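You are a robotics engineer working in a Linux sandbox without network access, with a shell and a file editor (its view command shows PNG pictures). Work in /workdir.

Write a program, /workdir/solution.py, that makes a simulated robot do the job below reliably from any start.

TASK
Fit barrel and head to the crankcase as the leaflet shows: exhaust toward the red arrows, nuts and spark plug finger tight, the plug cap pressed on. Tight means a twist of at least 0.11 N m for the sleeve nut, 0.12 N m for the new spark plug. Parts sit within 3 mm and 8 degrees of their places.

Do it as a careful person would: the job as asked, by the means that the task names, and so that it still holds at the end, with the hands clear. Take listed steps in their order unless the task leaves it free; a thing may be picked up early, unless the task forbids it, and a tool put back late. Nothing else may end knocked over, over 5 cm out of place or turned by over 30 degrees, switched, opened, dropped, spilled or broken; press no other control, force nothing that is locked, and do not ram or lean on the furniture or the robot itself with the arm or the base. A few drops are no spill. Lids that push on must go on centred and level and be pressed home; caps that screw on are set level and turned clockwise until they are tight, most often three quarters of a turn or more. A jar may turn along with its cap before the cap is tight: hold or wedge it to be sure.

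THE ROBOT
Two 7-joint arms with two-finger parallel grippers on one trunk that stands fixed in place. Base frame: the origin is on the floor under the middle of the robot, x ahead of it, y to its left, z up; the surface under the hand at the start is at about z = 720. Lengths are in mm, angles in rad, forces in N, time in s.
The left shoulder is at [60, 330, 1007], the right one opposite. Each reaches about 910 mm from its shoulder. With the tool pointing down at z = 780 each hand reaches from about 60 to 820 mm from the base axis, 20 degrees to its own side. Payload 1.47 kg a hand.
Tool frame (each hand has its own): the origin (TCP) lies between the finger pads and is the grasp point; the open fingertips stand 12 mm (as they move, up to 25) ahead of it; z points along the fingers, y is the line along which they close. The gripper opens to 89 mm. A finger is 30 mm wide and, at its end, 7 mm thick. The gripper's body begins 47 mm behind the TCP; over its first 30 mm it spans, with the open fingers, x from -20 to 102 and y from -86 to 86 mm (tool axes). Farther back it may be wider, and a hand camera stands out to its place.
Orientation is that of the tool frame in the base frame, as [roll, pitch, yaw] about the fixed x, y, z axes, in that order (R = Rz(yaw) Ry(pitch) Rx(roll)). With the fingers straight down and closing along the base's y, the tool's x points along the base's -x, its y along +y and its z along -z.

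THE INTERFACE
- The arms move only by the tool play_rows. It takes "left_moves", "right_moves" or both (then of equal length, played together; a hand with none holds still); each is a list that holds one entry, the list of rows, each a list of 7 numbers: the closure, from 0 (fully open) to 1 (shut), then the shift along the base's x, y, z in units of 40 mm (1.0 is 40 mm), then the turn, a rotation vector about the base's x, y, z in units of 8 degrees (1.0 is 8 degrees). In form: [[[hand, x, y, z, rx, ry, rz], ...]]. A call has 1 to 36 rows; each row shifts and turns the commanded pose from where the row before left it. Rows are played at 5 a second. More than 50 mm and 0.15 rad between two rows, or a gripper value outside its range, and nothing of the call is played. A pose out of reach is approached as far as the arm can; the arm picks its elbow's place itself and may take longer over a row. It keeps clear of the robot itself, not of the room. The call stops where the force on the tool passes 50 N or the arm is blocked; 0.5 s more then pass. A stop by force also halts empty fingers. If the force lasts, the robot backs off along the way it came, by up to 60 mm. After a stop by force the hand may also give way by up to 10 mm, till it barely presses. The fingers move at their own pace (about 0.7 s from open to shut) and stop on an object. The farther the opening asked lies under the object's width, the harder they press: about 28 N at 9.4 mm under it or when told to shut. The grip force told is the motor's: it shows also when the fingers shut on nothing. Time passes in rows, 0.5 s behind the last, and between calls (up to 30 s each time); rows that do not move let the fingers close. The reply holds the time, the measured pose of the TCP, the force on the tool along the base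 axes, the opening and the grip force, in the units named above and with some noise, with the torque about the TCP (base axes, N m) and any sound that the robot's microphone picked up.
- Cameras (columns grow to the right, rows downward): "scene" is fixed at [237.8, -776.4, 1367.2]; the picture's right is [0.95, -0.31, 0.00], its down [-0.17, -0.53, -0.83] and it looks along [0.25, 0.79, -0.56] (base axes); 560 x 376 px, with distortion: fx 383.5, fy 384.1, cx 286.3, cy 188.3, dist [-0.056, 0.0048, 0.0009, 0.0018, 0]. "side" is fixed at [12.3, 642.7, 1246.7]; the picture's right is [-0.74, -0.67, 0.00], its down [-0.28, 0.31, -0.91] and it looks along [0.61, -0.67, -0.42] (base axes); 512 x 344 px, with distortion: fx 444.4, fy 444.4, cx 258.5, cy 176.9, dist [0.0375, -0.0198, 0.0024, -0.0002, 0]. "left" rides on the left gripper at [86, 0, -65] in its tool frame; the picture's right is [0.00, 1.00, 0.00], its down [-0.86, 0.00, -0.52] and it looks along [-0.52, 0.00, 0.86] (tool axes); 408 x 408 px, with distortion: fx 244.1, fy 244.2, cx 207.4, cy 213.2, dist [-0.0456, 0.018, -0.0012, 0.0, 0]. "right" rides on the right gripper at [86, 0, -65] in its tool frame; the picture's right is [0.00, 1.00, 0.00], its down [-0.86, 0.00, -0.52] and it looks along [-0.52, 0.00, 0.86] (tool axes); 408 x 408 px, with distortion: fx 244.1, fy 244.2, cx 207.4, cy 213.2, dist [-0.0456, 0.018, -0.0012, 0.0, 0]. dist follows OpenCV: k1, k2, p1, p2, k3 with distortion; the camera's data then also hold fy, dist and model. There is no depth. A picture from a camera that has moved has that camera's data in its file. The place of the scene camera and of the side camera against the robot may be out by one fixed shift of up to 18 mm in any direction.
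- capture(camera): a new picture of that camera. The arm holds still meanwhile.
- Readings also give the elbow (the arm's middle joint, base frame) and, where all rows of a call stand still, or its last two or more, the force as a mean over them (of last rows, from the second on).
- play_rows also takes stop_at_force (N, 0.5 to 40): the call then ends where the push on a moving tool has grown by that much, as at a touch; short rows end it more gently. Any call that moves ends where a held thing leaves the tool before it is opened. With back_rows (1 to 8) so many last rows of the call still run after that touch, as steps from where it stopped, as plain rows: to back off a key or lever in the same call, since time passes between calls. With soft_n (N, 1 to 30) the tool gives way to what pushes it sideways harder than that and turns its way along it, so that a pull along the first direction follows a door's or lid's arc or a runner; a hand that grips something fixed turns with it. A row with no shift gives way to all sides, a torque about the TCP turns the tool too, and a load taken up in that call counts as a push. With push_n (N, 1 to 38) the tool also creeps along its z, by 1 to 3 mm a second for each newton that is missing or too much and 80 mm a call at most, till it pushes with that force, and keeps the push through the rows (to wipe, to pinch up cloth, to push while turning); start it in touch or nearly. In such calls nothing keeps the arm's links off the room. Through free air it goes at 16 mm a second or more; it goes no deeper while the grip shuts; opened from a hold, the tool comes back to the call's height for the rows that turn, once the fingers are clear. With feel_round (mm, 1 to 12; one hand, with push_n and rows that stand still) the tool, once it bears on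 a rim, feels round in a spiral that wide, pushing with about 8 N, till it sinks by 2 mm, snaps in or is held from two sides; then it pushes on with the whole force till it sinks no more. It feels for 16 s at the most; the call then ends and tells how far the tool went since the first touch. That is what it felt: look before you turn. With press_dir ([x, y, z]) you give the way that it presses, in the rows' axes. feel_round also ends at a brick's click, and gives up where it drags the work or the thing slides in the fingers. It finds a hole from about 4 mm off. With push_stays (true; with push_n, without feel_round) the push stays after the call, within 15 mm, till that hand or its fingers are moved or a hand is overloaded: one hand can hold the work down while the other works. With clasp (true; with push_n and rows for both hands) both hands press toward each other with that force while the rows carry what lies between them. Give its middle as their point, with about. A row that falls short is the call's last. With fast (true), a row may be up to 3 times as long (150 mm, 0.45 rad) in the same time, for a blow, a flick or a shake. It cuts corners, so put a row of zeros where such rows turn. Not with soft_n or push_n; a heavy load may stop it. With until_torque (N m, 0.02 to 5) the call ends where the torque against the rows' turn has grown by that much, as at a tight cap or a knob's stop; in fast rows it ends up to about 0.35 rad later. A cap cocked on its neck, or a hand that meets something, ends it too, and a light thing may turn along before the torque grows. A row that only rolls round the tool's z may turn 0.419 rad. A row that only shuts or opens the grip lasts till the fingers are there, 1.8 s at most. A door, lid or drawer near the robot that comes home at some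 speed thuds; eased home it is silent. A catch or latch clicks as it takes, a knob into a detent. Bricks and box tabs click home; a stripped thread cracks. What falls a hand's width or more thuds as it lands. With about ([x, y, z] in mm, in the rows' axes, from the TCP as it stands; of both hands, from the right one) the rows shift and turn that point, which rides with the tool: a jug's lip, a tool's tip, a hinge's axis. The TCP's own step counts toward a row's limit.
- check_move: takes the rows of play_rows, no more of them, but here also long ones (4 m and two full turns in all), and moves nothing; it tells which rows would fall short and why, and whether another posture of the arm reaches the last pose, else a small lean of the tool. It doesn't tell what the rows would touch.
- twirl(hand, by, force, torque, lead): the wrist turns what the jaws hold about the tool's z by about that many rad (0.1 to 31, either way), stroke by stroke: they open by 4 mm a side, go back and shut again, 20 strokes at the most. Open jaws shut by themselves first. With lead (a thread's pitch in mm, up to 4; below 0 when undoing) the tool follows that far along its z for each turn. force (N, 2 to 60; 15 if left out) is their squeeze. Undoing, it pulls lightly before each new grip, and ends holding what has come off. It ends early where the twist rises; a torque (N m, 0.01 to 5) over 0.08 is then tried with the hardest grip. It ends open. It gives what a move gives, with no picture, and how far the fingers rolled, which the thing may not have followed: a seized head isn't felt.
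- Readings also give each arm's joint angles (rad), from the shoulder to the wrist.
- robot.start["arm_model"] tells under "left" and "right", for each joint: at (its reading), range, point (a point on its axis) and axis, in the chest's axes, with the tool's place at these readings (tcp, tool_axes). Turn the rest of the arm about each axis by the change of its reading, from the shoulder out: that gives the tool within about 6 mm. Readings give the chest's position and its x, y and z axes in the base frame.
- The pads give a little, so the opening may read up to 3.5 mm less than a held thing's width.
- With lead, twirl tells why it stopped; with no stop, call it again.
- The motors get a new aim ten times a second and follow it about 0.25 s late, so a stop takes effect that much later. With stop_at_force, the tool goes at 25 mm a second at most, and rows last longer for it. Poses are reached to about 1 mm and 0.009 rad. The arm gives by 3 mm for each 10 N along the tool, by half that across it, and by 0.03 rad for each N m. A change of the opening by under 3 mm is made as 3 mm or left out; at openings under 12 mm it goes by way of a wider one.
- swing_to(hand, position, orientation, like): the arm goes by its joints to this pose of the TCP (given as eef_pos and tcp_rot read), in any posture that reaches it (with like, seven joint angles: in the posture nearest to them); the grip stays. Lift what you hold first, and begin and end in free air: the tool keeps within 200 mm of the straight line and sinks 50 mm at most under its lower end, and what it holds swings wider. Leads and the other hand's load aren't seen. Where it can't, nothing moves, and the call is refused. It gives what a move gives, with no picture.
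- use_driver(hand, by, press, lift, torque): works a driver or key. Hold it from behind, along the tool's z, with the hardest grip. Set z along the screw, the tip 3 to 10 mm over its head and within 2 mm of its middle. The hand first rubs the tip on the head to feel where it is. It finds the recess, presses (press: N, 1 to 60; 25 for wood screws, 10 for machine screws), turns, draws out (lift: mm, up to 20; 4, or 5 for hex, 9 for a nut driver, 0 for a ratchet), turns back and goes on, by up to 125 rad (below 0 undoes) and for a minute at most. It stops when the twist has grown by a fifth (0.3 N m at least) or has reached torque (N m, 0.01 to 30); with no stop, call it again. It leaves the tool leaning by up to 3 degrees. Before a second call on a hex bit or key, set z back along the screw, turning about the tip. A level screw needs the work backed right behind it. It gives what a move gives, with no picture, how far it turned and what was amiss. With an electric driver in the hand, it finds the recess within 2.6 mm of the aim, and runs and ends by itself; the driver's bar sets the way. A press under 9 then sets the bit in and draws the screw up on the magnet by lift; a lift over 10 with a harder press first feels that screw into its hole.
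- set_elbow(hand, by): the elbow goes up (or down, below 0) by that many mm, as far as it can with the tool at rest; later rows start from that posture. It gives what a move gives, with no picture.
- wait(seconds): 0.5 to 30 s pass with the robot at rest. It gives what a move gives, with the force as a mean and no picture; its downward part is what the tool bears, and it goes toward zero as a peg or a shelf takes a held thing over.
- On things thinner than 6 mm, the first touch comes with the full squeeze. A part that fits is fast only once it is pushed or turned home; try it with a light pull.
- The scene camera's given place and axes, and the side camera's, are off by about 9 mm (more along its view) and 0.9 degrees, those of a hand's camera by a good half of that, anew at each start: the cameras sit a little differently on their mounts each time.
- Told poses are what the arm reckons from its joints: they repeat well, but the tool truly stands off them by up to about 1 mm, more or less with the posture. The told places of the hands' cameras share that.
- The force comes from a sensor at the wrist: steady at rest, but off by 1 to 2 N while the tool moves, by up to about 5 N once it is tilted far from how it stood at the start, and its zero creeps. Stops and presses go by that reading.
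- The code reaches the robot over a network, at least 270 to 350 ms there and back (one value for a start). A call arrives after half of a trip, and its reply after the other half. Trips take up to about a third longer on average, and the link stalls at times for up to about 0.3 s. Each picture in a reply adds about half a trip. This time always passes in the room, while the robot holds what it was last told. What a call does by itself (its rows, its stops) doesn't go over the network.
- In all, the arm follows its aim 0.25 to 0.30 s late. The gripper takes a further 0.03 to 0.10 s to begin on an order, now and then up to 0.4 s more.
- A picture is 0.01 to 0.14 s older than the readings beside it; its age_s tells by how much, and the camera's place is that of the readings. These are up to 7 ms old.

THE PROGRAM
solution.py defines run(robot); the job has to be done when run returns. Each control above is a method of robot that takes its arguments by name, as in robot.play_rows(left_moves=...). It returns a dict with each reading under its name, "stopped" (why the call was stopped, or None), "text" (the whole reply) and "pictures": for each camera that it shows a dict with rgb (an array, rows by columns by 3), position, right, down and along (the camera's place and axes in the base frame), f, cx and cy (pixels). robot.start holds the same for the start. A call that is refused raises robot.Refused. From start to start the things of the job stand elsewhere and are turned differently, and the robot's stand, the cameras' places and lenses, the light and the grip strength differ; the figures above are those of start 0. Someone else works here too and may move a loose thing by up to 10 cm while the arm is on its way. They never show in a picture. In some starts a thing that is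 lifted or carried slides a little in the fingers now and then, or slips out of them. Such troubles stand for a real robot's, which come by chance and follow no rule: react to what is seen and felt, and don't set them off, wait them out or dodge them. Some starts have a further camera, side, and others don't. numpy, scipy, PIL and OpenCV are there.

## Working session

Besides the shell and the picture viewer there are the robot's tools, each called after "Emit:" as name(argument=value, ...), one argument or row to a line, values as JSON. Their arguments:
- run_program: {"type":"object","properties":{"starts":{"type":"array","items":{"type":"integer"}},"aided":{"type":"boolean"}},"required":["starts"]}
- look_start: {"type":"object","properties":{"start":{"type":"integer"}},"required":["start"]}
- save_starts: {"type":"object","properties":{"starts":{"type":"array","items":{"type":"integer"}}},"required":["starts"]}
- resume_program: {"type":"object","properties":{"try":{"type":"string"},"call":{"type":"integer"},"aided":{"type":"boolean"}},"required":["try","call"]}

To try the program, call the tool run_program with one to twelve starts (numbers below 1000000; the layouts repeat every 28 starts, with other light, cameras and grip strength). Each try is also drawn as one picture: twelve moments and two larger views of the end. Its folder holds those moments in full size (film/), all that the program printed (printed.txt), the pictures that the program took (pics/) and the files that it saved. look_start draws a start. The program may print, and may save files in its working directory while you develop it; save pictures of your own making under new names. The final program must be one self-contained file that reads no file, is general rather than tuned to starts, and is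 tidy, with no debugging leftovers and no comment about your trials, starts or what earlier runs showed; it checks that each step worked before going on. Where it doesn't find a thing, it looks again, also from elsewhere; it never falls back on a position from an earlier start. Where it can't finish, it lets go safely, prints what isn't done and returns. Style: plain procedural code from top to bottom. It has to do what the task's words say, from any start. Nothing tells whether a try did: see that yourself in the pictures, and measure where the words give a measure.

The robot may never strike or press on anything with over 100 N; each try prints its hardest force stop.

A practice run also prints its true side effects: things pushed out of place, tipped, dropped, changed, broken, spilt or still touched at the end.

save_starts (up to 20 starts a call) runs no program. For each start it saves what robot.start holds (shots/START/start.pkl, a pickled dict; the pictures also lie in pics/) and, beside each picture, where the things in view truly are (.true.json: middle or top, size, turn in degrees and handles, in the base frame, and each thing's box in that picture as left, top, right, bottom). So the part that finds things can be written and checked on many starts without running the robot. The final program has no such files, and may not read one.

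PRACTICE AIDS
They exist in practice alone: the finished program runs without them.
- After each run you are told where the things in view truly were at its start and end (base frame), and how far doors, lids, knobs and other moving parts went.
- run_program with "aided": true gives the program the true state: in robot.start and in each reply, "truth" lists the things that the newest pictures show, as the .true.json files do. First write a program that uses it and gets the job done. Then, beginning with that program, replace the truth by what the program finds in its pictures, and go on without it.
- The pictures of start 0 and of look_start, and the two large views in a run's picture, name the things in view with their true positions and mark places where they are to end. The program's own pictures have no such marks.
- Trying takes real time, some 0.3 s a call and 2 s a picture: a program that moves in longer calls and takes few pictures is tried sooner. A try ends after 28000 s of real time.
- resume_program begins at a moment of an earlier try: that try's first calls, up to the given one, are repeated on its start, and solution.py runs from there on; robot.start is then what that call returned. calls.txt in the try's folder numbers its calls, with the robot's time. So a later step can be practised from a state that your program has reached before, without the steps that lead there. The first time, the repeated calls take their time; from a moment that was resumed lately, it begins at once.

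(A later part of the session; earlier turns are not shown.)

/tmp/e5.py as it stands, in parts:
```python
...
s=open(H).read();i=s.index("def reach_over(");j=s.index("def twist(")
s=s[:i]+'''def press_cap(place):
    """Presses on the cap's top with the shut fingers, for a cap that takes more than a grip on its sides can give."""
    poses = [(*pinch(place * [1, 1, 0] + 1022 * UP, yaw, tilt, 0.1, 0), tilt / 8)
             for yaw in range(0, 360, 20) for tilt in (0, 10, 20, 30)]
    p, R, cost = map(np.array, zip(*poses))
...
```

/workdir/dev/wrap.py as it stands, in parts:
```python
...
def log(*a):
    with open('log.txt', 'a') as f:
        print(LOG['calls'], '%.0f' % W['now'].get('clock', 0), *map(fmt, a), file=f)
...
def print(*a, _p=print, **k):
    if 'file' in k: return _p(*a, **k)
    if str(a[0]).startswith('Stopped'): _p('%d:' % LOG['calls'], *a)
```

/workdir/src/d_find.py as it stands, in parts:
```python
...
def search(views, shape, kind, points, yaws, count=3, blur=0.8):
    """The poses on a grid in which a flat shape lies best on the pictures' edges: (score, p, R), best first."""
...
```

```bash
cd /workdir; cat src/c_plan.py
```

```text
# ---------------------------------------------------------------- planning

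RISE = 24.
SIGHT = [(-0.35, 0, 0.94), (-0.1, 0, 1), (-0.62, 0, 0.78), (-0.3, 0.35, 0.9), (-0.3, -0.35, 0.9)]


def options(p, R, cost, balls, lifts, without=None, least=0.5, hands=HANDS, near=False):
    """Of these tool poses, those that a hand reaches with room to spare at each lift: (cost, hand, index, posture).

    The posture is that at the last lift. A least gap below nil eats into the margins, also those of reach. After a
    trouble the order is shuffled a little, to try something else."""
    blocks, found = obstacles(without), []
    gap, clear = np.full((len(p), len(balls)), 40.), np.arange(len(p))
    for lift in lifts:
        places = p[clear, None] + lift * UP + balls[:, :3] @ R[clear].transpose(0, 2, 1)
        gap[clear] = np.minimum(gap[clear], gaps(places, balls[:, 3], blocks))
        clear = np.flatnonzero(gap.min(1) >= least)
        if not len(clear):
            return []
    cost = cost + (np.maximum(10 - gap[:, balls[:, 3] > 0], 0) / 6).max(1) ** 2 + np.maximum(3 - gap.min(1), 0) / 4
    for hand in hands:
        some = clear[np.linalg.norm(p[clear] - 270 * R[clear, :, 2] - shoulder(hand), axis=1) < 740]
        some = some[np.argsort(cost[some])[:260]]
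        if not len(some):
            continue
        around = np.vstack([blocks, other_arm(hand, W['home'][other(hand)])])
        first, short = inverse(hand, p[some] + lifts[-1] * UP, R[some])
        last, shorter = inverse(hand, p[some] + lifts[0] * UP, R[some], first)
        good = (short < 0.5) & (shorter < 0.5) & (hand_gap(p[some] + lifts[-1] * UP, R[some], balls, around) > least)
        total = cost[some] + W['dice'].uniform(0, 0.01 + W['shuffle'], len(some)) + 0.5 * (hand != W['busy'])
        total += near * np.abs(first - joints(hand)).max(1) / 3
        for q in (first, last):
            good &= usable(hand, q, 0.6 + 0.04 * min(least, 0)) & (arm_gap(hand, q, around) > 5)
            total += strain(hand, q)[0] / 2 + 4 * np.maximum(1 - q[:, 3], 0) + 2 * np.maximum(0.15 - q[:, 5], 0)
        found += [(total[k], hand, some[k], first[k]) for k in np.flatnonzero(good)]
    return sorted(found, key=lambda option: option[0])


def go(hand, q, p, R, width=None):
    """Parks the other arm and brings this one to a planned pose, with the jaws at this width."""
    park(other(hand))
    W['busy'] = hand
    if width is not None and width < opening(hand) - 2:
        jaws(hand, width)
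    travel(hand, q, p, R)
    if width is not None and width > opening(hand) + 2:
        jaws(hand, width)


def in_clear_view(places, target, blocks, skip=22.):
    """Whether the lines from these places to the target pass all blocks."""
    reach = np.linalg.norm(places - target, axis=1)[:, None]
    steps = skip + (reach - skip) * np.linspace(0, 1, 40) ** 1.3
    return gaps(target + steps[..., None] * unit(places - target)[:, None], np.zeros(40), blocks).min(1) > 3


def look_at(target, towards, distance, without=None, hands=HANDS, rays=SIGHT):
    """Takes a picture of the target from about this direction and distance, along one of these rays (tool frame)."""
    R = np.array([tool(yaw, tilt) for yaw in range(0, 360, 15) for tilt in (0, 14, 28, 42, 56)])
    way = np.concatenate([R @ ray for ray in unit(np.array(rays))])
    cost = (np.degrees(np.arccos(np.clip(-way @ unit(np.array(towards)), -1, 1))) / 9) ** 2
    cost += np.repeat(np.arange(len(rays)) / 4, len(R))
    R = np.tile(R, (len(rays), 1, 1))
    for far in (1, 1.4, 1.9):
        places = target - far * distance * way
        keep = np.flatnonzero(in_clear_view(places, target, obstacles(without, False)) & (cost < 40))
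        p = places - R @ CAMERA
        found = options(p[keep], R[keep], cost[keep], hand_balls(OPEN), [0], None, 14, hands, True) if len(keep) else []
        for _, hand, k, q in found[:9:4]:
            try:
                go(hand, q, p[keep[k]], R[keep[k]], OPEN)
                return look(hand)
            except Trouble as trouble:
                print(trouble)
    raise Trouble('no pose from which to look at %s' % np.round(target))


def pinch(spot, yaw, tilt, depth, width):
    """The tool pose whose fingers reach that deep below a spot, with the spot midway across the pads."""
    R, slope, side = tool(yaw, tilt), np.tan(np.radians(np.abs(tilt))) + 1e-9, np.where(np.less(tilt, 0), -1., 1.)
    middle = (np.minimum(depth / slope, 30 * np.hypot(1, slope) - depth * slope) - depth * slope) / 2
    corner = tip(width) * R[..., 2] - 15 * side[..., None] * R[..., 0]
    return spot - np.multiply.outer(depth, UP) - (side * middle)[..., None] * turn(UP, yaw)[..., 0] - corner, R


def wall_grip(top, yaw, tilt, side):
    """The tool pose with one finger in the barrel's bore and one on the fins at that side."""
    t, depth = np.radians(tilt), 24 - 0.6 * tilt
    back = -15 * np.cos(t) - (depth + 15 * np.sin(t)) * np.tan(t)
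    front = min(15 * np.cos(t), depth / np.tan(t + 1e-6))
    inside = np.sqrt(23.4 ** 2 - ((front - back) / 2) ** 2)
    R = tool(yaw, tilt)
    return top + turn(UP, yaw) @ [-(back + front) / 2, side * (inside + 45) / 2, -depth] - R @ [0, 0, tip(45 - inside)], R


def top_grips(part, top, depth, width, yaws):
    """Ways to pinch a part from above, that deep below a height of its own."""
    ways = [(*pinch(top * UP, yaw, tilt, depth, width), tilt / 6) for yaw in yaws for tilt in (0, 6, 10, 14, 18)]
    return [(part['p'] + part['R'] @ p, part['R'] @ R, cost) for p, R, cost in ways]


def lies_flat(part):
    """Whether a gasket or washer is off its holder, so that only fingertips pressed onto the top can catch its edge."""
    return part['kind'] in HOLDERS and part['p'][2] < ground(part['p']) + 4


def grips(part):
    """Groups of ways to take a part so that it can be fitted at once: (width, opening, [(p, R, cost)])."""
    p, R, name, kind = part['p'], part['R'], part['kind'], KINDS[part['kind']]
    width, yaw, ways = kind['width'], heading(R[:, 0]), []
    raised = not lies_flat(part)
    if name.endswith('gasket'):
        holds = [(aside, depth) for aside in (0, 14, -14) for depth in (10.5, 7.5, 5)] if R[2, 2] < 0.99999 else [(0, 10.5)]
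        for quarter in range(4):
            for tilt in range(0, 25, 3):
                Rt = R @ tool(90 * quarter, tilt)
                ways += ([(p - Rt @ [aside, 0, tip(width) - depth + tilt / 4], Rt, tilt / 10 + abs(aside) / 9 + 6 - depth / 2)
                          for aside, depth in holds if depth - tilt / 4 > 3] if raised
                         else [(*pinch(p, yaw + 90 * quarter, tilt, 1, width), tilt)])
        return [(width, OPEN, ways)]
    if name == 'barrel':
        return [(width, 42, [(*wall_grip(p, yaw + 90 * quarter, tilt, side), tilt / 4 + quarter % 2)
                             for quarter in range(4) for side in (1, -1) for tilt in (0, 6, 10, 14, 18)])]
    if name == 'head':
        return [(width, OPEN, top_grips(part, 24.4, 9.4, width, (0, 180)))]
    if name == 'washer':
        for yaw in range(0, 360, 15):
            for tilt in range(0, 31, 5):
                Rt = tool(yaw, tilt)
                ways.append((p - Rt @ [-min(tilt, 10), 0, tip(width) - 4.5], Rt, tilt / 8) if raised
                            else (*pinch(p, yaw, tilt, 1, width), tilt))
        return [(width, 28, ways)]
    axis = R[:, 2]
    for yaw in range(0, 360, 15) if abs(axis[2]) > 0.95 else (heading(axis), heading(-axis)):
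        for tilt in range(0, 61, 5):
            lean = np.degrees(np.arccos(np.clip(-tool(yaw, tilt)[:, 2] @ axis, -1, 1)))
            for less in (0, 1.2, 2.4) if lean < 58 else ():
                ways.append((*pinch(p + kind['hold'] * axis, yaw, tilt, kind['rest'] - 0.7 - less, width),
                             less + (max(lean - 42, 0) / 10) ** 2 + (max(tilt - 45, 0) / 10) ** 2))
    return [(width, width + spare, [(a, b, c + (14 - spare) / 3) for a, b, c in ways]) for spare in (14, 7) if ways]


def rough_grips(part):
    """Groups of ways to take a part so as to lay it down better; for a rod they are bred to fit into tight places."""
    p, axis, kind, dice = part['p'], part['R'][:, 2], KINDS[part['kind']], W['dice']
    if 'radius' not in kind:
        return grips(part) + [(27.4, 40, top_grips(part, 37.2, 8.5, 27.4, range(0, 360, 15)))] * (part['kind'] == 'head')
    half, thick, blocks, groups = kind['box'][1][2], 2 * kind['radius'], obstacles(part), []
    length, deepest = 2 * half * np.hypot(*axis[:2]), min(kind['rest'], 9) - 0.8
    for skew in range(-180, 180, 15):
        along, across = abs(np.sin(np.radians(skew))), abs(np.cos(np.radians(skew)))
        width = length * along + thick * max(across, abs(axis[2]))
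        awkward = (1 - abs(axis[2])) * (5 * along * across + 2 * along) * length / 34
        balls = np.vstack([hand_balls(min(width + 9, OPEN)), hand_balls(width)[:35]])
        far = 0.7 * half * (along < 0.3)
        low, high = np.array([[-7, -20, -28, 2, -10, -5, -far * (part['kind'] != 'plug')], [7, 65, 28, deepest, 10, 5, far]])
        genes = np.vstack([dice.uniform(low, high, (60, 7)), [[0, tilt, 0, deepest, 0, 0, 0] for tilt in (0, 15, 30, 45)]])
        for spread in (0.15, 0.1, 0.07, 0.05, 0.03, 0):
            wide, tilt, lean, depth, aside, over, slide = genes.T
            yaw = heading(axis) + skew + wide
            forth, left = np.moveaxis(turn(UP, yaw), 2, 0)[:2]
            spot = p + np.outer(slide - 9.8 * (part['kind'] == 'plug' and along < 0.3), axis)
            aside = aside * np.clip(1 - np.abs(tilt) / 25, 0, 1)
            place, R = pinch(spot + aside[:, None] * forth + over[:, None] * left, yaw, tilt, depth, width)
            roll = Rotation.from_rotvec(forth * np.radians(lean)[:, None]).as_matrix()
            place, R = spot + np.einsum('nij,nj->ni', roll, place - spot), roll @ R
            cost = awkward + (np.abs([wide / 7, (tilt - 15) / 25, lean / 9, aside / 6, over / 2.5, slide / 7]).sum(0)
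                              + (deepest - depth) / 1.5)
            gap = np.minimum(hand_gap(place, R, balls, blocks), hand_gap(place + RISE * UP, R, balls, blocks))
            wrist = np.min([np.linalg.norm(place - 270 * R[..., 2] - shoulder(hand), axis=1) for hand in HANDS], 0)
            best = np.argsort(cost + 3 * np.maximum(0.6 - gap, 0) + np.maximum(wrist - 690, 0) / 5)[:10]
            if gap[best].max() < -160 * spread:
                break
            genes = np.vstack([genes[best], np.clip(np.repeat(genes[best], 5, 0)
                                                    + dice.normal(0, spread, (50, 7)) * (high - low), low, high)])
        groups.append((width, min(width + 9, OPEN), list(zip(place[best], R[best], cost[best]))))
    return groups


def ground(p):
    """The height of the plate, round it of the board, and beyond that of the bench."""
    x, y, _ = (p - at(0, 0, 0)) @ W['engine'][1]
    return PLATE if abs(x) < 75 and abs(y) < 90 else BOARD if abs(x + 30) < 165 and abs(y) < 390 else BENCH


def grip_options(part, groups, room):
    """The grips that can be made, best first."""
    found = []
    for width, wide, ways in groups:
        p, R, cost = map(np.array, zip(*ways))
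        rise = {'barrel': 36, 'head': 30}.get(part['kind'], RISE)
        balls = np.vstack([hand_balls(wide), hand_balls(width)])
        found += [dict(cost=total, hand=hand, p=p[k], R=R[k], q=q, width=width, opening=wide, rise=rise)
                  for total, hand, k, q in options(p, R, cost, balls, [0, 8, rise], part, room)]
    return sorted(found, key=lambda grip: grip['cost'])


def in_tool(p, R, part):
    """A part's pose in the frame of the tool at p, R."""
    return dict(kind=part['kind'], p=R.T @ (part['p'] - p), R=R.T @ part['R'])


def seat_options(hand, held, place, had, least):
    """Tool poses that bring a held part to where it is let go on the engine; had: the part's axes before."""
    name, kind = held['kind'], KINDS[held['kind']]
    yaws = np.arange(0., 360, 360 / {'barrel': 1, 'head': 2, 'base gasket': 4, 'head gasket': 4}.get(name, 24))
    R = W['exhaust'] @ turn(UP, yaws) @ held['R'].T
    cost = np.zeros(len(R))
    if name.endswith('gasket'):
        cost = 4. * (np.einsum('nij,ij->n', R @ held['R'], had) < 2)
    p = [place[0], place[1], kind['low']] - R @ held['p']
    rise = kind['entry'] - kind['low'] + 14
    balls = hand_balls(min(kind['width'] + 8, OPEN))
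    return [dict(cost=total, p=p[k] + rise * UP, R=R[k], q=q)
            for total, _, k, q in options(p, R, cost, balls, np.linspace(0, rise, 5), None, least, [hand])]


def best_grip(part, groups, room, onward):
    """The grip that is best together with the poses that onward(hand, held) offers for the held part, or None."""
    best, least, tried = None, np.inf, set()
    for grip in grip_options(part, groups, room):
        held = in_tool(grip['p'], grip['R'], part)
        axes = held['R'] if part['kind'] == 'barrel' else held['R'][:, 2]
        key = (grip['hand'], *np.round(axes.ravel() * 20))
        if grip['cost'] > least - 0.5 or len(tried) > (8 if best else 80):
            break
        if key not in tried:
            tried.add(key)
            for option in onward(grip['hand'], held)[:1]:
                if grip['cost'] + option['cost'] < least:
                    best, least = grip, grip['cost'] + option['cost']
    return best


def plan_fitting(part, place):
    """The best grip with which a hand can take the part straight to its place, if there is one."""
    for least in (0.3, -1, -2.5, -5) if part['kind'] in HOLDERS else [0.3]:
        grip = best_grip(part, grips(part), least, lambda hand, held: seat_options(hand, held, place, part['R'], least))
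        if grip:
            return grip
    return None


def laying_options(hand, held, place, width, above=3):
    """Tool poses that lay a held part on a free spot of the board from which it is easy to take to its place."""
    kind, ways = KINDS[held['kind']], []
    fitter = shoulder(min(HANDS, key=lambda side: abs(np.linalg.norm((place - shoulder(side))[:2]) - 480)))
    spots = np.array([at(x, y, BOARD) for x in (-150, -115, -70, -20, 25) for y in range(-345, 346, 46)])
    blocks = obstacles()
    room = gaps(spots[:, None], np.zeros(1), blocks[blocks[:, 8] > BOARD + 1] * [1, 1, 1, 1, 1, 1, 1, 0, 1], 150)[:, 0]
    spare = room - np.linalg.norm(np.abs(kind['box']).max(0)[:2] if 'radius' not in kind else kind['box'][1][2])
    turns = [tool(yaw, tilt) for yaw in range(0, 360, 20) for tilt in (0, 15, 30, 45)]
    if 'radius' not in kind:
        turns = turn(UP, np.arange(0., 360, 30)) @ held['R'].T
    for spot, free in zip(spots[spare > 5], spare[spare > 5]):
        outward = (spot - fitter) * [1, 1, 0]
        for R in turns:
            axis = R @ held['R'][:, 2]
            cost = abs(np.linalg.norm(outward) - 560) / 120 + max(60 - free, 0) / 15
            height = kind['rest'] + 4 * (held['kind'] in HOLDERS)
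            if 'radius' in kind:
                off = np.degrees(np.arccos(np.clip(-unit(axis * [1, 1, 0]) @ unit(outward), -1, 1)))
                cost += (off / 40) ** 2 + 4 * abs(axis[2]) + 50 * (abs(axis[2]) > 0.8)
                height = kind['box'][1][2] * abs(axis[2]) + kind['rest'] * np.hypot(*axis[:2])
            ways.append((spot + (height + above) * UP - R @ held['p'], R, cost))
    if not ways:
        return []
    p, R, cost = map(np.array, zip(*sorted(ways, key=lambda way: way[2])[:1500]))
    return [dict(cost=total, p=p[k] + 25 * UP, R=R[k], q=q)
            for total, _, k, q in options(p, R, cost, hand_balls(min(width + 12, OPEN)), [0, 25], None, 0, [hand])]


def plan_shifting(part, place):
    """The best grip with which a hand can lay a part that lies awkwardly somewhere better."""
    width = KINDS[part['kind']]['width']
    for least in (0.3, 0.3, -1, -2.5):
        grip = best_grip(part, rough_grips(part), least, lambda hand, held: laying_options(hand, held, place, width))
        if grip:
            return grip
    raise Trouble('no way to take the %s' % part['kind'])


def plan_pushing(part):
    """For a rod that lies against the board's edge behind the engine, how shut fingers can push it out from there."""
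    x, y, z = (part['p'] - at(0, 0, 0)) @ W['engine'][1]
    if 'radius' not in KINDS[part['kind']] or z > BOARD or not 135 < x < 156 or abs(y) > 90:
        return None
    way, balls, behind = at(0, -150, 0) - at(0, y, 0), hand_balls(0), y + KINDS[part['kind']]['box'][1][2]
    poses = [(*pinch(at(max(x, 146) + out, behind + back, BENCH + 9), heading(way) + skew, tilt, 4, 0),
              abs((skew + 90) % 180 - 90) / 20 + out / 4 + back / 10 + 3 * (abs(skew) < 90 and 0 < tilt < 45))
             for skew in range(-180, 180, 10) if abs(abs(skew) - 90) > 50
             for tilt in range(0, 61, 6) for out in (0, 3, 6) for back in (13, 23)]
    p, R, cost = map(np.array, zip(*poses))
    gap = np.min([hand_gap(p + share * way, R, balls, obstacles(part)) for share in np.linspace(0, 1, 8)], 0)
    p, R, cost = p[gap > 0], R[gap > 0], cost[gap > 0]
    for _, hand, k, q in options(p, R, cost, balls, [0, 8, RISE], least=0) if len(p) else ():
        end, short = inverse(hand, p[k:k + 1] + way, R[k:k + 1], q, 30)
        if short[0] < 0.5 and usable(hand, end)[0]:
            return dict(hand=hand, q=q, p=p[k], R=R[k], way=way)
    return None


def plan_strokes(spot, width, depth):
    """How to turn an upright hexagon whose top is at spot when it is home: hand, tilt, first yaw, sweep, posture."""
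    balls = hand_balls(1.155 * width + 7)
    for tilt, sweep in ((0, 240), (0, 120), (10, 120), (18, 120), (26, 120), (16, 60), (24, 60), (32, 60)):
        yaws = np.arange(-240, 241, 20)
        p, R = map(np.array, zip(*[pinch(spot, yaw, tilt, depth, width) for yaw in yaws]))
        found, plans = options(p, R, 0. * yaws, balls, [0, 8, 30]), []
        for hand in HANDS:
            reached = {k: (cost, q) for cost, side, k, q in found if side == hand}
            for first in reached:
                arc = [reached.get(first - k) for k in range(sweep // 20 + 2)]
                if all(arc) and np.abs(np.diff([q for _, q in arc], axis=0)).max() < 1:
                    plans.append((np.mean([cost for cost, _ in arc]), hand, tilt, yaws[first], sweep, arc[0][1]))
        if plans:
            return min(plans, key=lambda plan: plan[0])[1:]
    raise Trouble('no hand reaches the place to turn it')
```

```bash
cd /workdir; grep -c "" runs/037_start288/log.txt; awk '$1>=189 && $1<=211' runs/037_start288/log.txt | cut -c1-150; echo; grep -l "barrel did not" runs/03*/log.txt; grep -h "TROUBLE" runs/03[0-7]*/log.txt | grep -i barrel | cut -d' ' -f3- | cut -c1-60 | sort | uniq -c
```

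```text
362
189 321 . l [493.6 55.7 1014.2] [0.4 -0.6 -6.6] 0.01 w26.9/22 settle<feel_on 
190 322 . l [493.6 55.7 1014.1] [0.3 -0.8 -6.7] 0.01 w26.9/22 slide<feel_on 
191 324 . l [494.1 54.9 1012.8] [0.5 -1.1 -6.7] 0.01 w26.9/22 slide<feel_on 
192 325 . l [494.1 55.1 1012.5] [0.6 -1.1 -6.6] 0.01 w26.9/22 slide<feel_on 
193 327 . l [494 55.4 1012] [0.7 -0.9 -5.1] 0.03 w26.9/22 slide<feel_on 
194 328 . l [494 55.4 1011.9] [0.7 -0.8 -3.8] -0.01 w26.9/22 slide<feel_on 
195 330 . l [494.1 55.6 1011.7] [0.3 -0.3 -1.5] -0.02 w26.9/21 slide<feel_on 
196 340 . l [492.1 55.4 952] [0.1 -1.1 -4.5] 0.07 w26.4/22 feel_on<put_on 
197 341 . l [492.1 55.4 951.9] [0.6 -0.8 -6] -0.01 w26.4/22 slide<put_on 
198 343 . l [492.5 55.4 945.4] [1.1 1.3 -1.7] -0.07 w26.9/22 slide<put_on 
199 345 . l [492.4 55.5 937.1] [0.3 0.7 -2.1] -0.06 w26.9/22 slide<put_on 
200 347 . l [492.5 55.4 929] [0.1 -0.1 -2.5] -0.04 w26.9/22 slide<put_on 
201 349 . l [492.7 55.3 920.5] [-0.3 0.1 -2.4] -0.05 w26.9/22 slide<put_on 
202 351 . l [492.6 55.2 914.7] [0.5 -1.9 0.4] 0.02 w26.9/22 slide<put_on 
203 353 . l [492.5 55.4 912.3] [2.3 -3 -4.3] 0.04 w26.9/22 slide<put_on  row 4 : FORCE
204 354 . l [492.6 55.2 911.6] [1.9 -1.7 -4.5] 0.04 w26.9/22 slide<put_on  row 4 : FORCE
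205 354 look l measure_load<measure_load<put_on 
205 354 load barrel [493.2 23.8 908.4] tilt 2 by [0.7 0.3 -0.9] [-0.7 1.7 0.1] 0.39 0.44 TRUE [-12.2 1.2 -41.4] 1
206 356 . l [492.6 55.2 911.6] [0.4 -0.6 -6.4] 0.02 w26.9/21 slide<put_on 
207 358 . l [492.7 55.3 911] [0.2 -0.3 -7.1] -0.05 w26.9/22 slide<put_on  row 4 : FORCE
208 358 look l measure_load<measure_load<put_on 
208 358 load barrel [493.1 24.1 908] tilt 1 by [-0.2 0.2 0.2] [-0.5 0.7 0.2] 0.48 0.49 TRUE [-12.1 0.9 -42] 1
209 360 . l [492.6 55.3 911] [-0.5 -0.3 -7.6] 0.02 w26.9/22 slide<put_on 
210 362 . l [492.7 55.3 910.5] [0.3 0.1 -7.1] -0.06 w26.9/22 slide<put_on  row 4 : FORCE
211 362 look l measure_load<measure_load<put_on 
211 362 load barrel [493 24.2 907.6] tilt 1 by [-0.1 0.1 0.1] [-0.1 0.2 0.1] 0.47 0.49 TRUE [-12 0.8 -42.6] 1
211 362 TROUBLE the barrel did not slide down put_on

runs/037_start288/log.txt
runs/037_start296/log.txt
      2 TROUBLE no barrel was found run
      6 TROUBLE the barrel cannot be fitted in this grip put_on
      2 TROUBLE the barrel did not slide down put_on
      2 TROUBLE the barrel is not where it was take
```

```bash
cd /workdir; n=$(grep "barrel did not" runs/037_start296/log.txt | head -1 | cut -d' ' -f1); awk -v n=$n '$1>=n-26 && $1<=n+45' runs/037_start296/log.txt | cut -c1-150 | grep -v "survey\|travel<travel"
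```

```text
147 237 . l [493.8 55.7 1015] [-0.4 0 -6.3] -0.01 w26.5/28 slide<feel_on 
148 239 . l [493.1 55.2 1013.6] [-0.2 -0.1 -6.5] -0.01 w26.5/28 slide<feel_on 
149 240 . l [493.3 55.5 1013.2] [-0.2 -0.1 -6.4] -0.01 w26.5/28 slide<feel_on 
150 242 . l [493.3 55.5 1012.6] [-0.3 -0.2 -6.4] 0.00 w26.5/28 slide<feel_on 
151 243 . l [493.3 55.6 1011.5] [-0.3 -0.3 -6.4] 0.01 w26.5/28 slide<feel_on 
152 245 . l [493.3 55.9 1009.9] [-0.4 -0.5 -6.4] 0.00 w26.5/28 slide<feel_on 
153 246 . l [493.3 55.9 1010] [-0.5 -0.5 -6.5] 0.00 w26.5/28 slide<put_on 
154 248 . l [493.4 56 1002.6] [-0.7 -0.5 -6.4] 0.01 w26.5/28 slide<put_on 
155 250 . l [493.4 56 994.8] [-0.4 -0.8 -6.7] 0.01 w26.5/28 slide<put_on 
156 252 . l [493.2 56.1 986.6] [-0.5 -0.3 -6.6] 0.00 w26.5/28 slide<put_on 
157 254 . l [493.4 56.1 978.6] [-0.3 -0.4 -6.6] 0.01 w26.5/28 slide<put_on 
158 256 . l [493.3 56.1 970.6] [-0.5 -0.5 -6.7] 0.01 w26.5/28 slide<put_on 
159 258 . l [493.5 55.8 962.5] [-0.3 0.1 -6.5] -0.01 w26.5/28 slide<put_on 
160 260 . l [493.5 55.6 954.3] [-0.6 -0.3 -6.5] -0.01 w26.5/28 slide<put_on 
161 262 . l [493.5 55.8 946.4] [-0.3 -0.8 -6.8] 0.00 w26.5/28 slide<put_on 
162 265 . l [493.5 55.5 938.5] [-0.3 -0.7 -6.5] -0.01 w26.5/28 slide<put_on 
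163 267 . l [493.2 55.7 930] [-0.2 -0.7 -6.7] -0.02 w26.5/28 slide<put_on 
164 269 . l [493.5 55.7 922.8] [-0.6 -0.7 -6.5] 0.00 w26.5/28 slide<put_on 
165 271 . l [493.2 55.9 916.3] [-1.4 0.2 -2.3] -0.01 w26.5/28 slide<put_on 
166 273 . l [493 55.8 916.2] [0.3 -1.1 -4.4] 0.00 w26.5/28 slide<put_on  row 4 : FORCE
167 273 look l measure_load<measure_load<put_on 
167 273 load barrel [492.2 24 912.5] tilt 0 by [0 0 0.1] [-0.1 0.2 0] 0.64 0.64 TRUE [-11.2 0 -41.5] 1
168 274 . l [493.1 55.8 916.3] [-0.5 -0.8 -5.4] 0.00 w26.5/28 slide<put_on 
169 276 . l [493.1 55.8 916.2] [-0.2 -0.8 -5.2] 0.00 w26.5/28 slide<put_on  row 4 : FORCE
170 276 look l measure_load<measure_load<put_on 
170 276 load barrel [492.3 24.1 912.5] tilt 0 by [0 0 0] [0 0 0] 0.63 0.62 TRUE [-11.3 -0.1 -41.5] 1
171 278 . l [493.2 55.8 916.3] [-0.6 -0.6 -5.6] -0.01 w26.5/28 slide<put_on 
172 280 . l [493.1 55.8 916.2] [-0.3 -0.6 -5.2] -0.01 w26.5/28 slide<put_on  row 4 : FORCE
173 280 look l measure_load<measure_load<put_on 
173 280 load barrel [492.3 24.1 912.5] tilt 0 by [0 0 0] [0 0 0] 0.62 0.62 TRUE [-11.3 -0.1 -41.5] 1
173 280 TROUBLE the barrel did not slide down put_on
174 282 . l [493.2 55.8 916.3] [-0.5 -0.5 -5.6] -0.01 w26.5/27 get_clear<recover 
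175 287 . l [493.2 55.1 1026.5] [-0.3 0 -6.7] -0.01 w26.5/28 get_clear<recover 
176 287 look l measure_load<measure_load<put_on 
176 287 load barrel [492.4 23.4 1022.8] tilt 0 by [0 0 0] [-0.1 0 0] 0.75 0.76 TRUE [-11.4 0.6 -41.8] 1
178 289 look l measure_load<measure_load<feel_on 
178 289 load barrel [493 24.5 1023.9] tilt 0 by [0 0 0] [0 0 0] 0.77 0.77 TRUE [-12 0.5 -41.9] 1
179 291 . l [492.9 55.3 1017] [-0.3 0 -6.5] -0.01 w26.5/28 settle<feel_on 
180 292 . l [494.5 56.2 1015] [-0.2 0 -6.7] -0.01 w26.5/28 settle<feel_on 
181 293 . l [493.6 55.3 1016.3] [-0.2 0 -6.6] -0.02 w26.5/28 settle<feel_on 
182 294 . l [492.9 56.3 1016.6] [-0.3 0 -6.6] -0.01 w26.5/28 settle<feel_on 
183 296 . l [493.8 56 1016.5] [-0.2 0.1 -6.6] -0.01 w26.5/28 settle<feel_on 
184 296 . l [493.3 55.4 1016.6] [-0.3 0 -6.6] -0.01 w26.5/28 settle<feel_on 
185 298 . l [493.3 55.4 1016.4] [-0.3 0.1 -6.6] -0.01 w26.5/28 slide<feel_on 
186 299 . l [493.3 55.6 1016.2] [-0.3 0 -6.6] -0.01 w26.5/28 slide<feel_on 
187 301 . l [493.5 55.7 1014.6] [-0.3 0.1 -6.6] -0.01 w26.5/28 slide<feel_on 
188 302 . l [493.5 55.7 1014.7] [-0.4 0.1 -6.6] 0.00 w26.5/28 slide<feel_on 
189 304 . l [493.3 55.7 1013.6] [-0.5 0 -6.5] 0.00 w26.5/28 slide<feel_on 
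190 305 . l [493.5 55.8 1012.2] [-0.6 0 -6.5] -0.01 w26.5/28 slide<feel_on 
191 307 . l [493.5 55.8 1012.2] [-0.7 0 -6.6] 0.00 w26.5/28 slide<feel_on 
192 308 . l [493.2 55.9 1010.9] [-0.5 -0.1 -6.5] -0.01 w26.5/28 slide<feel_on 
193 310 . l [493.2 55.9 1011] [-0.7 0 -6.5] -0.01 w26.5/28 slide<feel_on 
194 311 . l [493.6 55.8 1009.6] [-0.3 -0.2 -6.5] 0.00 w26.5/28 slide<feel_on 
195 312 . l [493.6 55.8 1009.6] [-0.4 -0.2 -6.6] 0.00 w26.5/28 slide<put_on 
196 314 . l [492.8 55.1 1002] [-0.4 0.1 -6.4] 0.00 w26.5/28 slide<put_on 
197 317 . l [493.1 56.1 994] [-0.3 0.1 -6.4] -0.01 w26.5/28 slide<put_on 
198 319 . l [493.3 55.9 985.9] [-0.3 0 -6.4] 0.00 w26.5/28 slide<put_on 
199 321 . l [493.2 56.2 977.7] [-0.3 0.1 -6.4] -0.01 w26.5/28 slide<put_on 
200 323 . l [492.9 55.5 969.5] [-0.3 0.2 -6.4] -0.01 w26.5/28 slide<put_on 
201 325 . l [493.6 55.4 961.6] [-0.4 0.2 -6.5] -0.01 w26.5/28 slide<put_on 
202 327 . l [493.7 56 953.5] [-0.5 -0.1 -6.6] -0.01 w26.5/28 slide<put_on 
203 329 . l [493.4 55.8 945.8] [-0.6 -0.4 -6.3] -0.01 w26.5/28 slide<put_on 
204 331 . l [493.4 55.7 937.7] [-0.2 -0.6 -6.4] -0.01 w26.5/28 slide<put_on 
205 333 . l [493.2 56 930.3] [-0.4 -0.7 -6.3] -0.02 w26.5/28 slide<put_on 
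206 335 . l [493.5 55.7 921.6] [-0.4 -0.6 -6.5] -0.01 w26.5/28 slide<put_on 
207 337 . l [493.3 55.9 916.2] [-1.7 0.4 -1.3] -0.02 w26.5/28 slide<put_on 
208 339 . l [492.8 56.1 914.8] [1.4 -2.1 -7.2] 0.03 w26.5/28 slide<put_on  row 4 : FORCE
209 341 . l [493.4 55.7 908.1] [-0.3 -0.7 -6.1] -0.01 w26.5/28 slide<put_on 
210 343 . l [493.2 55.8 905.1] [-2.2 2.1 1.5] 0.06 w26.5/28 slide<put_on 
211 343 look l measure_load<measure_load<put_on 
211 343 load barrel [492.5 24.1 901.7] tilt 1 by [-0.1 0 0.1] [-0.1 0.3 0] 0.54 0.54 TRUE [-11.5 -0.1 -41.7] 0
212 346 . l [493.2 55.8 905.2] [-0.2 -0.1 -0.7] -0.01 w35.9/0 jaws<let_go 
213 349 . l [492.6 55.5 1025.3] [-0.2 0.1 0.1] -0.01 w35.9/0 let_go 
216 355 . l [399.5 4.5 950] [-0.1 0.1 0.1] -0.05 w88.8/0 jaws<look_at 
217 355 look l look_at<shows_in_place 
217 355 fit light 1 [492.7 23.5 901.5] by [-0.1 -0.6 0.5] [0 0 -0.3] 0.81 shows_in_place
217 355 fit light 1 [492.3 23.4 902.1] by [-0.5 -0.7 -5.9] [0 0 -0.3] 0.80 shows_in_place
217 355 RES ok barrel 1
217 355 DONE barrel cpu 27
```

```bash
cd /workdir; cat > dev/slides.py <<'E'
import sys,glob,re
name=sys.argv[1]
for f in sorted(sum([glob.glob('runs/%s_*/log.txt'%r) for r in sys.argv[2:]],[])):
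    L=open(f).read().split('\n'); out=[]; seq=[]
    for l in L:
        m=re.search(r'\. [lr] \[\S+ \S+ (\S+)\] \[(\S+) (\S+) (\S+)\].*(slide<put_on|feel_on<put_on)(.*)',l)
        if m: seq.append(('%s%.0f:%.0f'%('R' if 'feel' in m[5] else '',float(m[1]),float(m[4])))+('F' if 'FORCE' in m[6] else ''))
        m=re.search(r'load (.*?) \[\S+ \S+ (\S+)\] tilt (\d+)',l)
        if m and seq:
            if m[1]==name: out.append(' '.join([s for s in seq[:-4] if s[0]=='R']+seq[-4:])+' =%s/%s'%(m[2],m[3]))
            seq=[]
        if 'DONE' in l: seq=[]
    if out: print(f.split('/')[1], ' | '.join(out))
E
python dev/slides.py barrel 034 035 037
```

```text
035_start116 R936:-6 919:-7 912:-6 910:-2 909:4 =901.5/0
035_start121 911:-6 903:-6 902:0 902:10F =901.6/0
035_start125 919:-6 910:-6 903:-5 903:2 =901.6/1
035_start126 R960:-4 917:-5 913:2 905:3 904:10 =902.4/1
035_start128 912:-6 904:-7 903:0 903:8 =901.7/0
035_start129 911:-6 903:-6 902:1 902:7 =902/1
035_start131 919:-7 911:-6 903:-6 902:2F =902.2/0
035_start132 912:-7 904:-7 902:0 902:7 =901.7/0
035_start133 913:-6 904:-6 902:-2 902:4 =901/1
035_start134 R930:-6 913:-7 905:-7 903:-2 903:6 =901.3/0
035_start136 912:-7 903:-6 903:-2 902:5 =901.7/1
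035_start139 912:-7 904:-7 902:1 902:6 =901.7/0
037_start280 R943:-5 919:-6 911:-5 904:-4 903:3 =901/1
037_start282 912:-6 904:-6 902:1 902:7 =901.6/1
037_start284 914:-6 907:-6 906:-1 906:4 =901.1/0
037_start285 912:-6 903:-6 902:0 902:7 =902/1
037_start286 912:-6 904:-7 903:0 903:7 =901.6/0
037_start288 R952:-4 920:-2 915:0 912:-4F 912:-4F =908.4/2 | 912:-6 911:-7F =908/1 | 911:-8 910:-7F =907.6/1
037_start294 911:-7 904:-7 902:0 902:7 =901.4/1
037_start296 930:-7 923:-6 916:-2 916:-4F =912.5/0 | 916:-5 916:-5F =912.5/0 | 916:-6 916:-5F =912.5/0 | 916:-1 915:-7F 908:-6 905:2 =901.7/1
037_start297 R930:-5 914:-6 906:-5 904:1 903:6 =901.9/0
037_start298 918:-7 910:-6 902:-6 902:2 =902.1/0
037_start301 911:-7 904:-6 903:-2 903:5 =901.6/1
037_start306 911:-7 903:-6 902:1 902:8 =902/0
```

```bash
cd /workdir; python dev/slides.py head 035 037
```

```text
035_start116 941:-3 934:-2 934:3 934:8 =903.5/0
035_start121 R934:-1 934:-2 934:6F =906.1/4 | 934:-2 934:-1F =905.8/3 | 934:-2 933:7F =905.4/2
035_start125 946:-4 938:-3 932:0 932:6 =903.9/0
035_start126 945:-3 937:-3 931:1 931:9 =903.9/0
035_start128 946:-3 938:-3 931:0 931:7 =903.4/1
035_start129 948:-3 941:-4 933:-2 933:4 =903.8/1
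035_start131 945:-3 937:-3 931:3 931:10 =904.5/0
035_start132 939:-3 932:-3 931:3 931:9 =903.4/0
035_start133 940:-3 932:-3 932:3 931:8 =902.9/1
035_start134 R935:-2 935:-3 935:-2F =907.2/5 | 935:-3 934:-2F =907.1/5 | 934:-3 934:-2F =906.8/4 | 947:-3 939:-3 932:-1 932:5 =903.8/0
035_start136 946:-3 939:-3 932:-1 932:5 =903.3/0
035_start139 947:-3 939:-3 933:1 933:6 =903.5/0
037_start280 940:-3 933:-1 933:4 933:9 =903.2/0
037_start282 946:-3 938:-3 931:-1 931:6 =903.7/0
037_start284 941:-2 934:-2 934:4 934:6 =903.1/0
037_start285 946:-2 938:-2 931:-0 931:7 =903.8/1
037_start286 946:-3 938:-3 932:-2 932:5 =903.6/0
037_start294 938:-3 931:-1 931:3 931:8 =902.3/0
037_start296 940:-3 932:-3 932:2 932:6 =903.2/1
037_start297 950:-2 941:-3 935:0 935:6 =904/0
037_start298 940:-3 932:-3 930:2 930:6 =902.2/0
037_start301 R935:-1 935:-3 935:-2F =906.7/4 | 935:-3 935:-2F =906.7/4 | 935:-3 934:-3F =906.3/3 | 953:-3 945:-3 938:-2 938:4 =903/1
037_start306 948:-3 940:-3 934:1 934:8 =904.1/0
```

```bash
cd /workdir; cat dev/dv.py | head -60; cat dev/tw_drop.py; cat dev/sub.py
```

```text
import pickle,time,glob,os
for f in sorted(glob.glob('/workdir/src/[a-y]_*.py')): exec(compile(open(f).read(),f,'exec'))
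np.set_printoptions(precision=2,suppress=True,linewidth=170)
W.update(mount={},wood={},leaflet=None,built={},unseen=[],loose=[],held=None,shuffle=0.,busy=None,dice=np.random.default_rng(0));learn_arms(pickle.load(open('/workdir/shots/0/start.pkl','rb')))
def things(v,name=''):
    T=v.get('truth') or [];return [t for t in (T['things'] if isinstance(T,dict) else T) if name in t['name']]
def old_views(run,names,h,fix=(0,0,0)):
    P=pickle.load(open('/workdir/runs/%s/pics.pkl'%run,'rb'));out=[]
    off=np.load('/workdir/dev/off0_%s.npy'%h)
    for n in names:
        pic,W['now']=P[n];v=as_view(pic,h)
        if h not in W['mount']:
            v['place']=v['place']+v['axes']@(off[:3]+fix);v['axes']=v['axes']@Rotation.from_rotvec(off[3:]).as_matrix();hide_fingers(v)
        out.append(v)
    return out
def drawn(v,items=(),sc=3,crop=None,g=0.7,kind=None,label=''):
    im=(255*(v['rgb'][:,:,::-1]/255)**g).astype(np.uint8) if kind is None else cv2.cvtColor(np.clip(128+2*channel(v,kind),0,255).astype(np.uint8),cv2.COLOR_GRAY2BGR)
    im=cv2.resize(im,None,fx=sc,fy=sc,interpolation=cv2.INTER_CUBIC)
    for shape,p,R in items:
        pts,nn=edge_points(v,shape,p,R);uv=project(v,pts@R.T+p);ok=in_sight(v,uv)
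        for (a,b),o in zip((uv+.5)*sc-.5,ok):
            if abs(a)<1e4 and abs(b)<1e4: cv2.circle(im,(int(round(a)),int(round(b))),1,(0,0,255) if o else (255,0,0),-1)
    if crop:
        u,w=project(v,items[0][1]) if len(crop)==1 else crop[1:];r=int(crop[0]*sc)
        im=cv2.getRectSubPix(im,(2*r,2*r),(int(u*sc),int(w*sc)))
    cv2.putText(im,label,(4,16),0,0.5,(0,255,255),1)
    return im
def sheet(ims,cols,out='/tmp/a.png'):
    ims=list(ims);H=max(i.shape[0] for i in ims);Wd=max(i.shape[1] for i in ims)
    ims=[cv2.copyMakeBorder(i,0,H-i.shape[0],0,Wd-i.shape[1],0) for i in ims]
    while len(ims)%cols: ims.append(np.zeros_like(ims[0]))
    cv2.imwrite(out,np.vstack([np.hstack(ims[i:i+cols]) for i in range(0,len(ims),cols)]))
def ortho(v,c,yaw,hx,hy,sc=10,grid=5):
    xs,ys=np.meshgrid(np.arange(-hx,hx,1/sc),np.arange(hy,-hy,-1/sc));P=np.stack([xs,ys,0*xs],-1)@turn(UP,yaw).T+c;uv=project(v,P).astype(np.float32)
    im=cv2.remap((255*(v['rgb'][:,:,::-1]/255)**.7).astype(np.uint8),uv[...,0],uv[...,1],cv2.INTER_CUBIC)
    if grid:
        for x in np.arange(-hx//grid*grid,hx,grid):
            for y in np.arange(-hy//grid*grid,hy,grid): cv2.circle(im,(int((x+hx)*sc),int((hy-y)*sc)),2 if x==0 or y==0 else 1,(255,255,0),-1)
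    return im
def load(run):
    """views of a logged run, by call number"""
    d=glob.glob('/workdir/runs/%s*'%run if '_' not in run else '/workdir/runs/%s'%run)[0];D=pickle.load(open(d+'/views.pkl','rb'));W['mount'],W['wood']=D['mount'],D['wood'];out={}
    files=sorted([f for f in glob.glob(d+'/pics/*.png') if not os.path.basename(f).startswith('000')],key=lambda f:int(os.path.basename(f).split('_')[0]))
    for v,f in zip(D['views'],files[-len(D['views']):] if len(files)>len(D['views'])+1 else files):
        v['rgb']=cv2.imread(f)[:,:,::-1].astype(np.float32);v['hidden']=np.zeros(v['rgb'].shape[:2],np.uint8)
        if v['hand']:
            if v['hand'] in W['mount']: mount(v,*W['mount'][v['hand']])
            hide_fingers(v)
        out[v['call']]=v
        if v.get('engine'): W['engine']=v['engine']
    return out
DROPPED = set()
_travel = travel
def travel(hand, q, p=None, R=None):
    held = W['held']; step = len(W['wanted'])
    if held and 'put_on' in where(2) and step not in DROPPED and held['kind'] in DROP:
        DROPPED.add(step)
        rng = np.random.default_rng(int(W['robot'].start['pictures']['left']['rgb'].sum()) + step)
        blocks = np.vstack([obstacles(), other_arm(hand)]); balls = np.vstack([hand_balls(OPEN), load_balls(hand)])
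        f = rng.uniform(0.1, 0.72)
        if not free_way(hand, joints(hand), q, balls, blocks):
            must_move(hand, pose(hand)[0] + 70 * UP, step=15)
        mid = joints(hand) + f * (q - joints(hand))
        if free_way(hand, joints(hand), mid, balls, blocks): swing(hand, mid)
        asked = W['asked'][hand]; log('RES drop', held['kind'], float(f), load_pose()[0] - at(0, 0, 0))
        jaws(hand, min(OPEN, opening(hand) + 12)); jaws(hand, asked); play(hand, [STILL] * 3)
        look(hand)
        raise Trouble('dropped on purpose')
    return _travel(hand, q, p, R)
_examine = examine
def examine(part):
    out = _examine(part)
    if W['shuffle']:
        T = LOG['truth'] or []; T = T['things'] if isinstance(T, dict) else T
        t = min([t for t in T if part['kind'] in t['name'] and ('gasket' in t['name']) == ('gasket' in part['kind'])], key=lambda t: np.linalg.norm(t['centre'] - part['p']), default=None)
        log('RES seen', part['kind'], part['p'] - at(0, 0, 0), 'tilt %.0f' % np.degrees(np.arccos(min(part['R'][2, 2], 1))), *(['TRUE', t['centre'] - at(0, 0, 0), t['tilt']] if t else []))
    return out
def do_job():
    while len(W['wanted']) > LAST:
        name = W['wanted'][0]
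        place = at(*STUDS[4 - W['wanted'].count(name)]) if name in ('washer', 'nut') else at(0, 0, 0)
        for attempt in range(5):
            try:
                W['shuffle'] = float(attempt)
                if attempt: recover(name, place)
                install(name, place); log('RES ok', name, attempt)
                break
            except Trouble as trouble: pass
        else:
            log('RES failed', name)
            if W['held'] or name in ('head', 'barrel'): raise Trouble('dev stop')
        W['wanted'].pop(0); checkpoint(name)
DROP, LAST = ('base gasket', 'head gasket', 'head', 'washer'), 8
A,B,C,D,H,Y=['/workdir/src/%s.py'%n for n in ('a_base','b_vision','c_plan','d_find','e_hand','y_main')]
def sub(f,a,b,n=1):
    s=open(f).read(); assert s.count(a)>=1,(f,a); assert n==0 or s.count(a)==n,(s.count(a),a); open(f,'w').write(s.replace(a,b))
def func(f,name,new):
    import re
    s=open(f).read(); i=s.index('\ndef %s('%name)+1; m=re.search(r'\n\n\n(?=\S)',s[i:]); j=i+m.start() if m else len(s.rstrip('\n'))
    open(f,'w').write(s[:i]+new.strip('\n')+s[j:])
```

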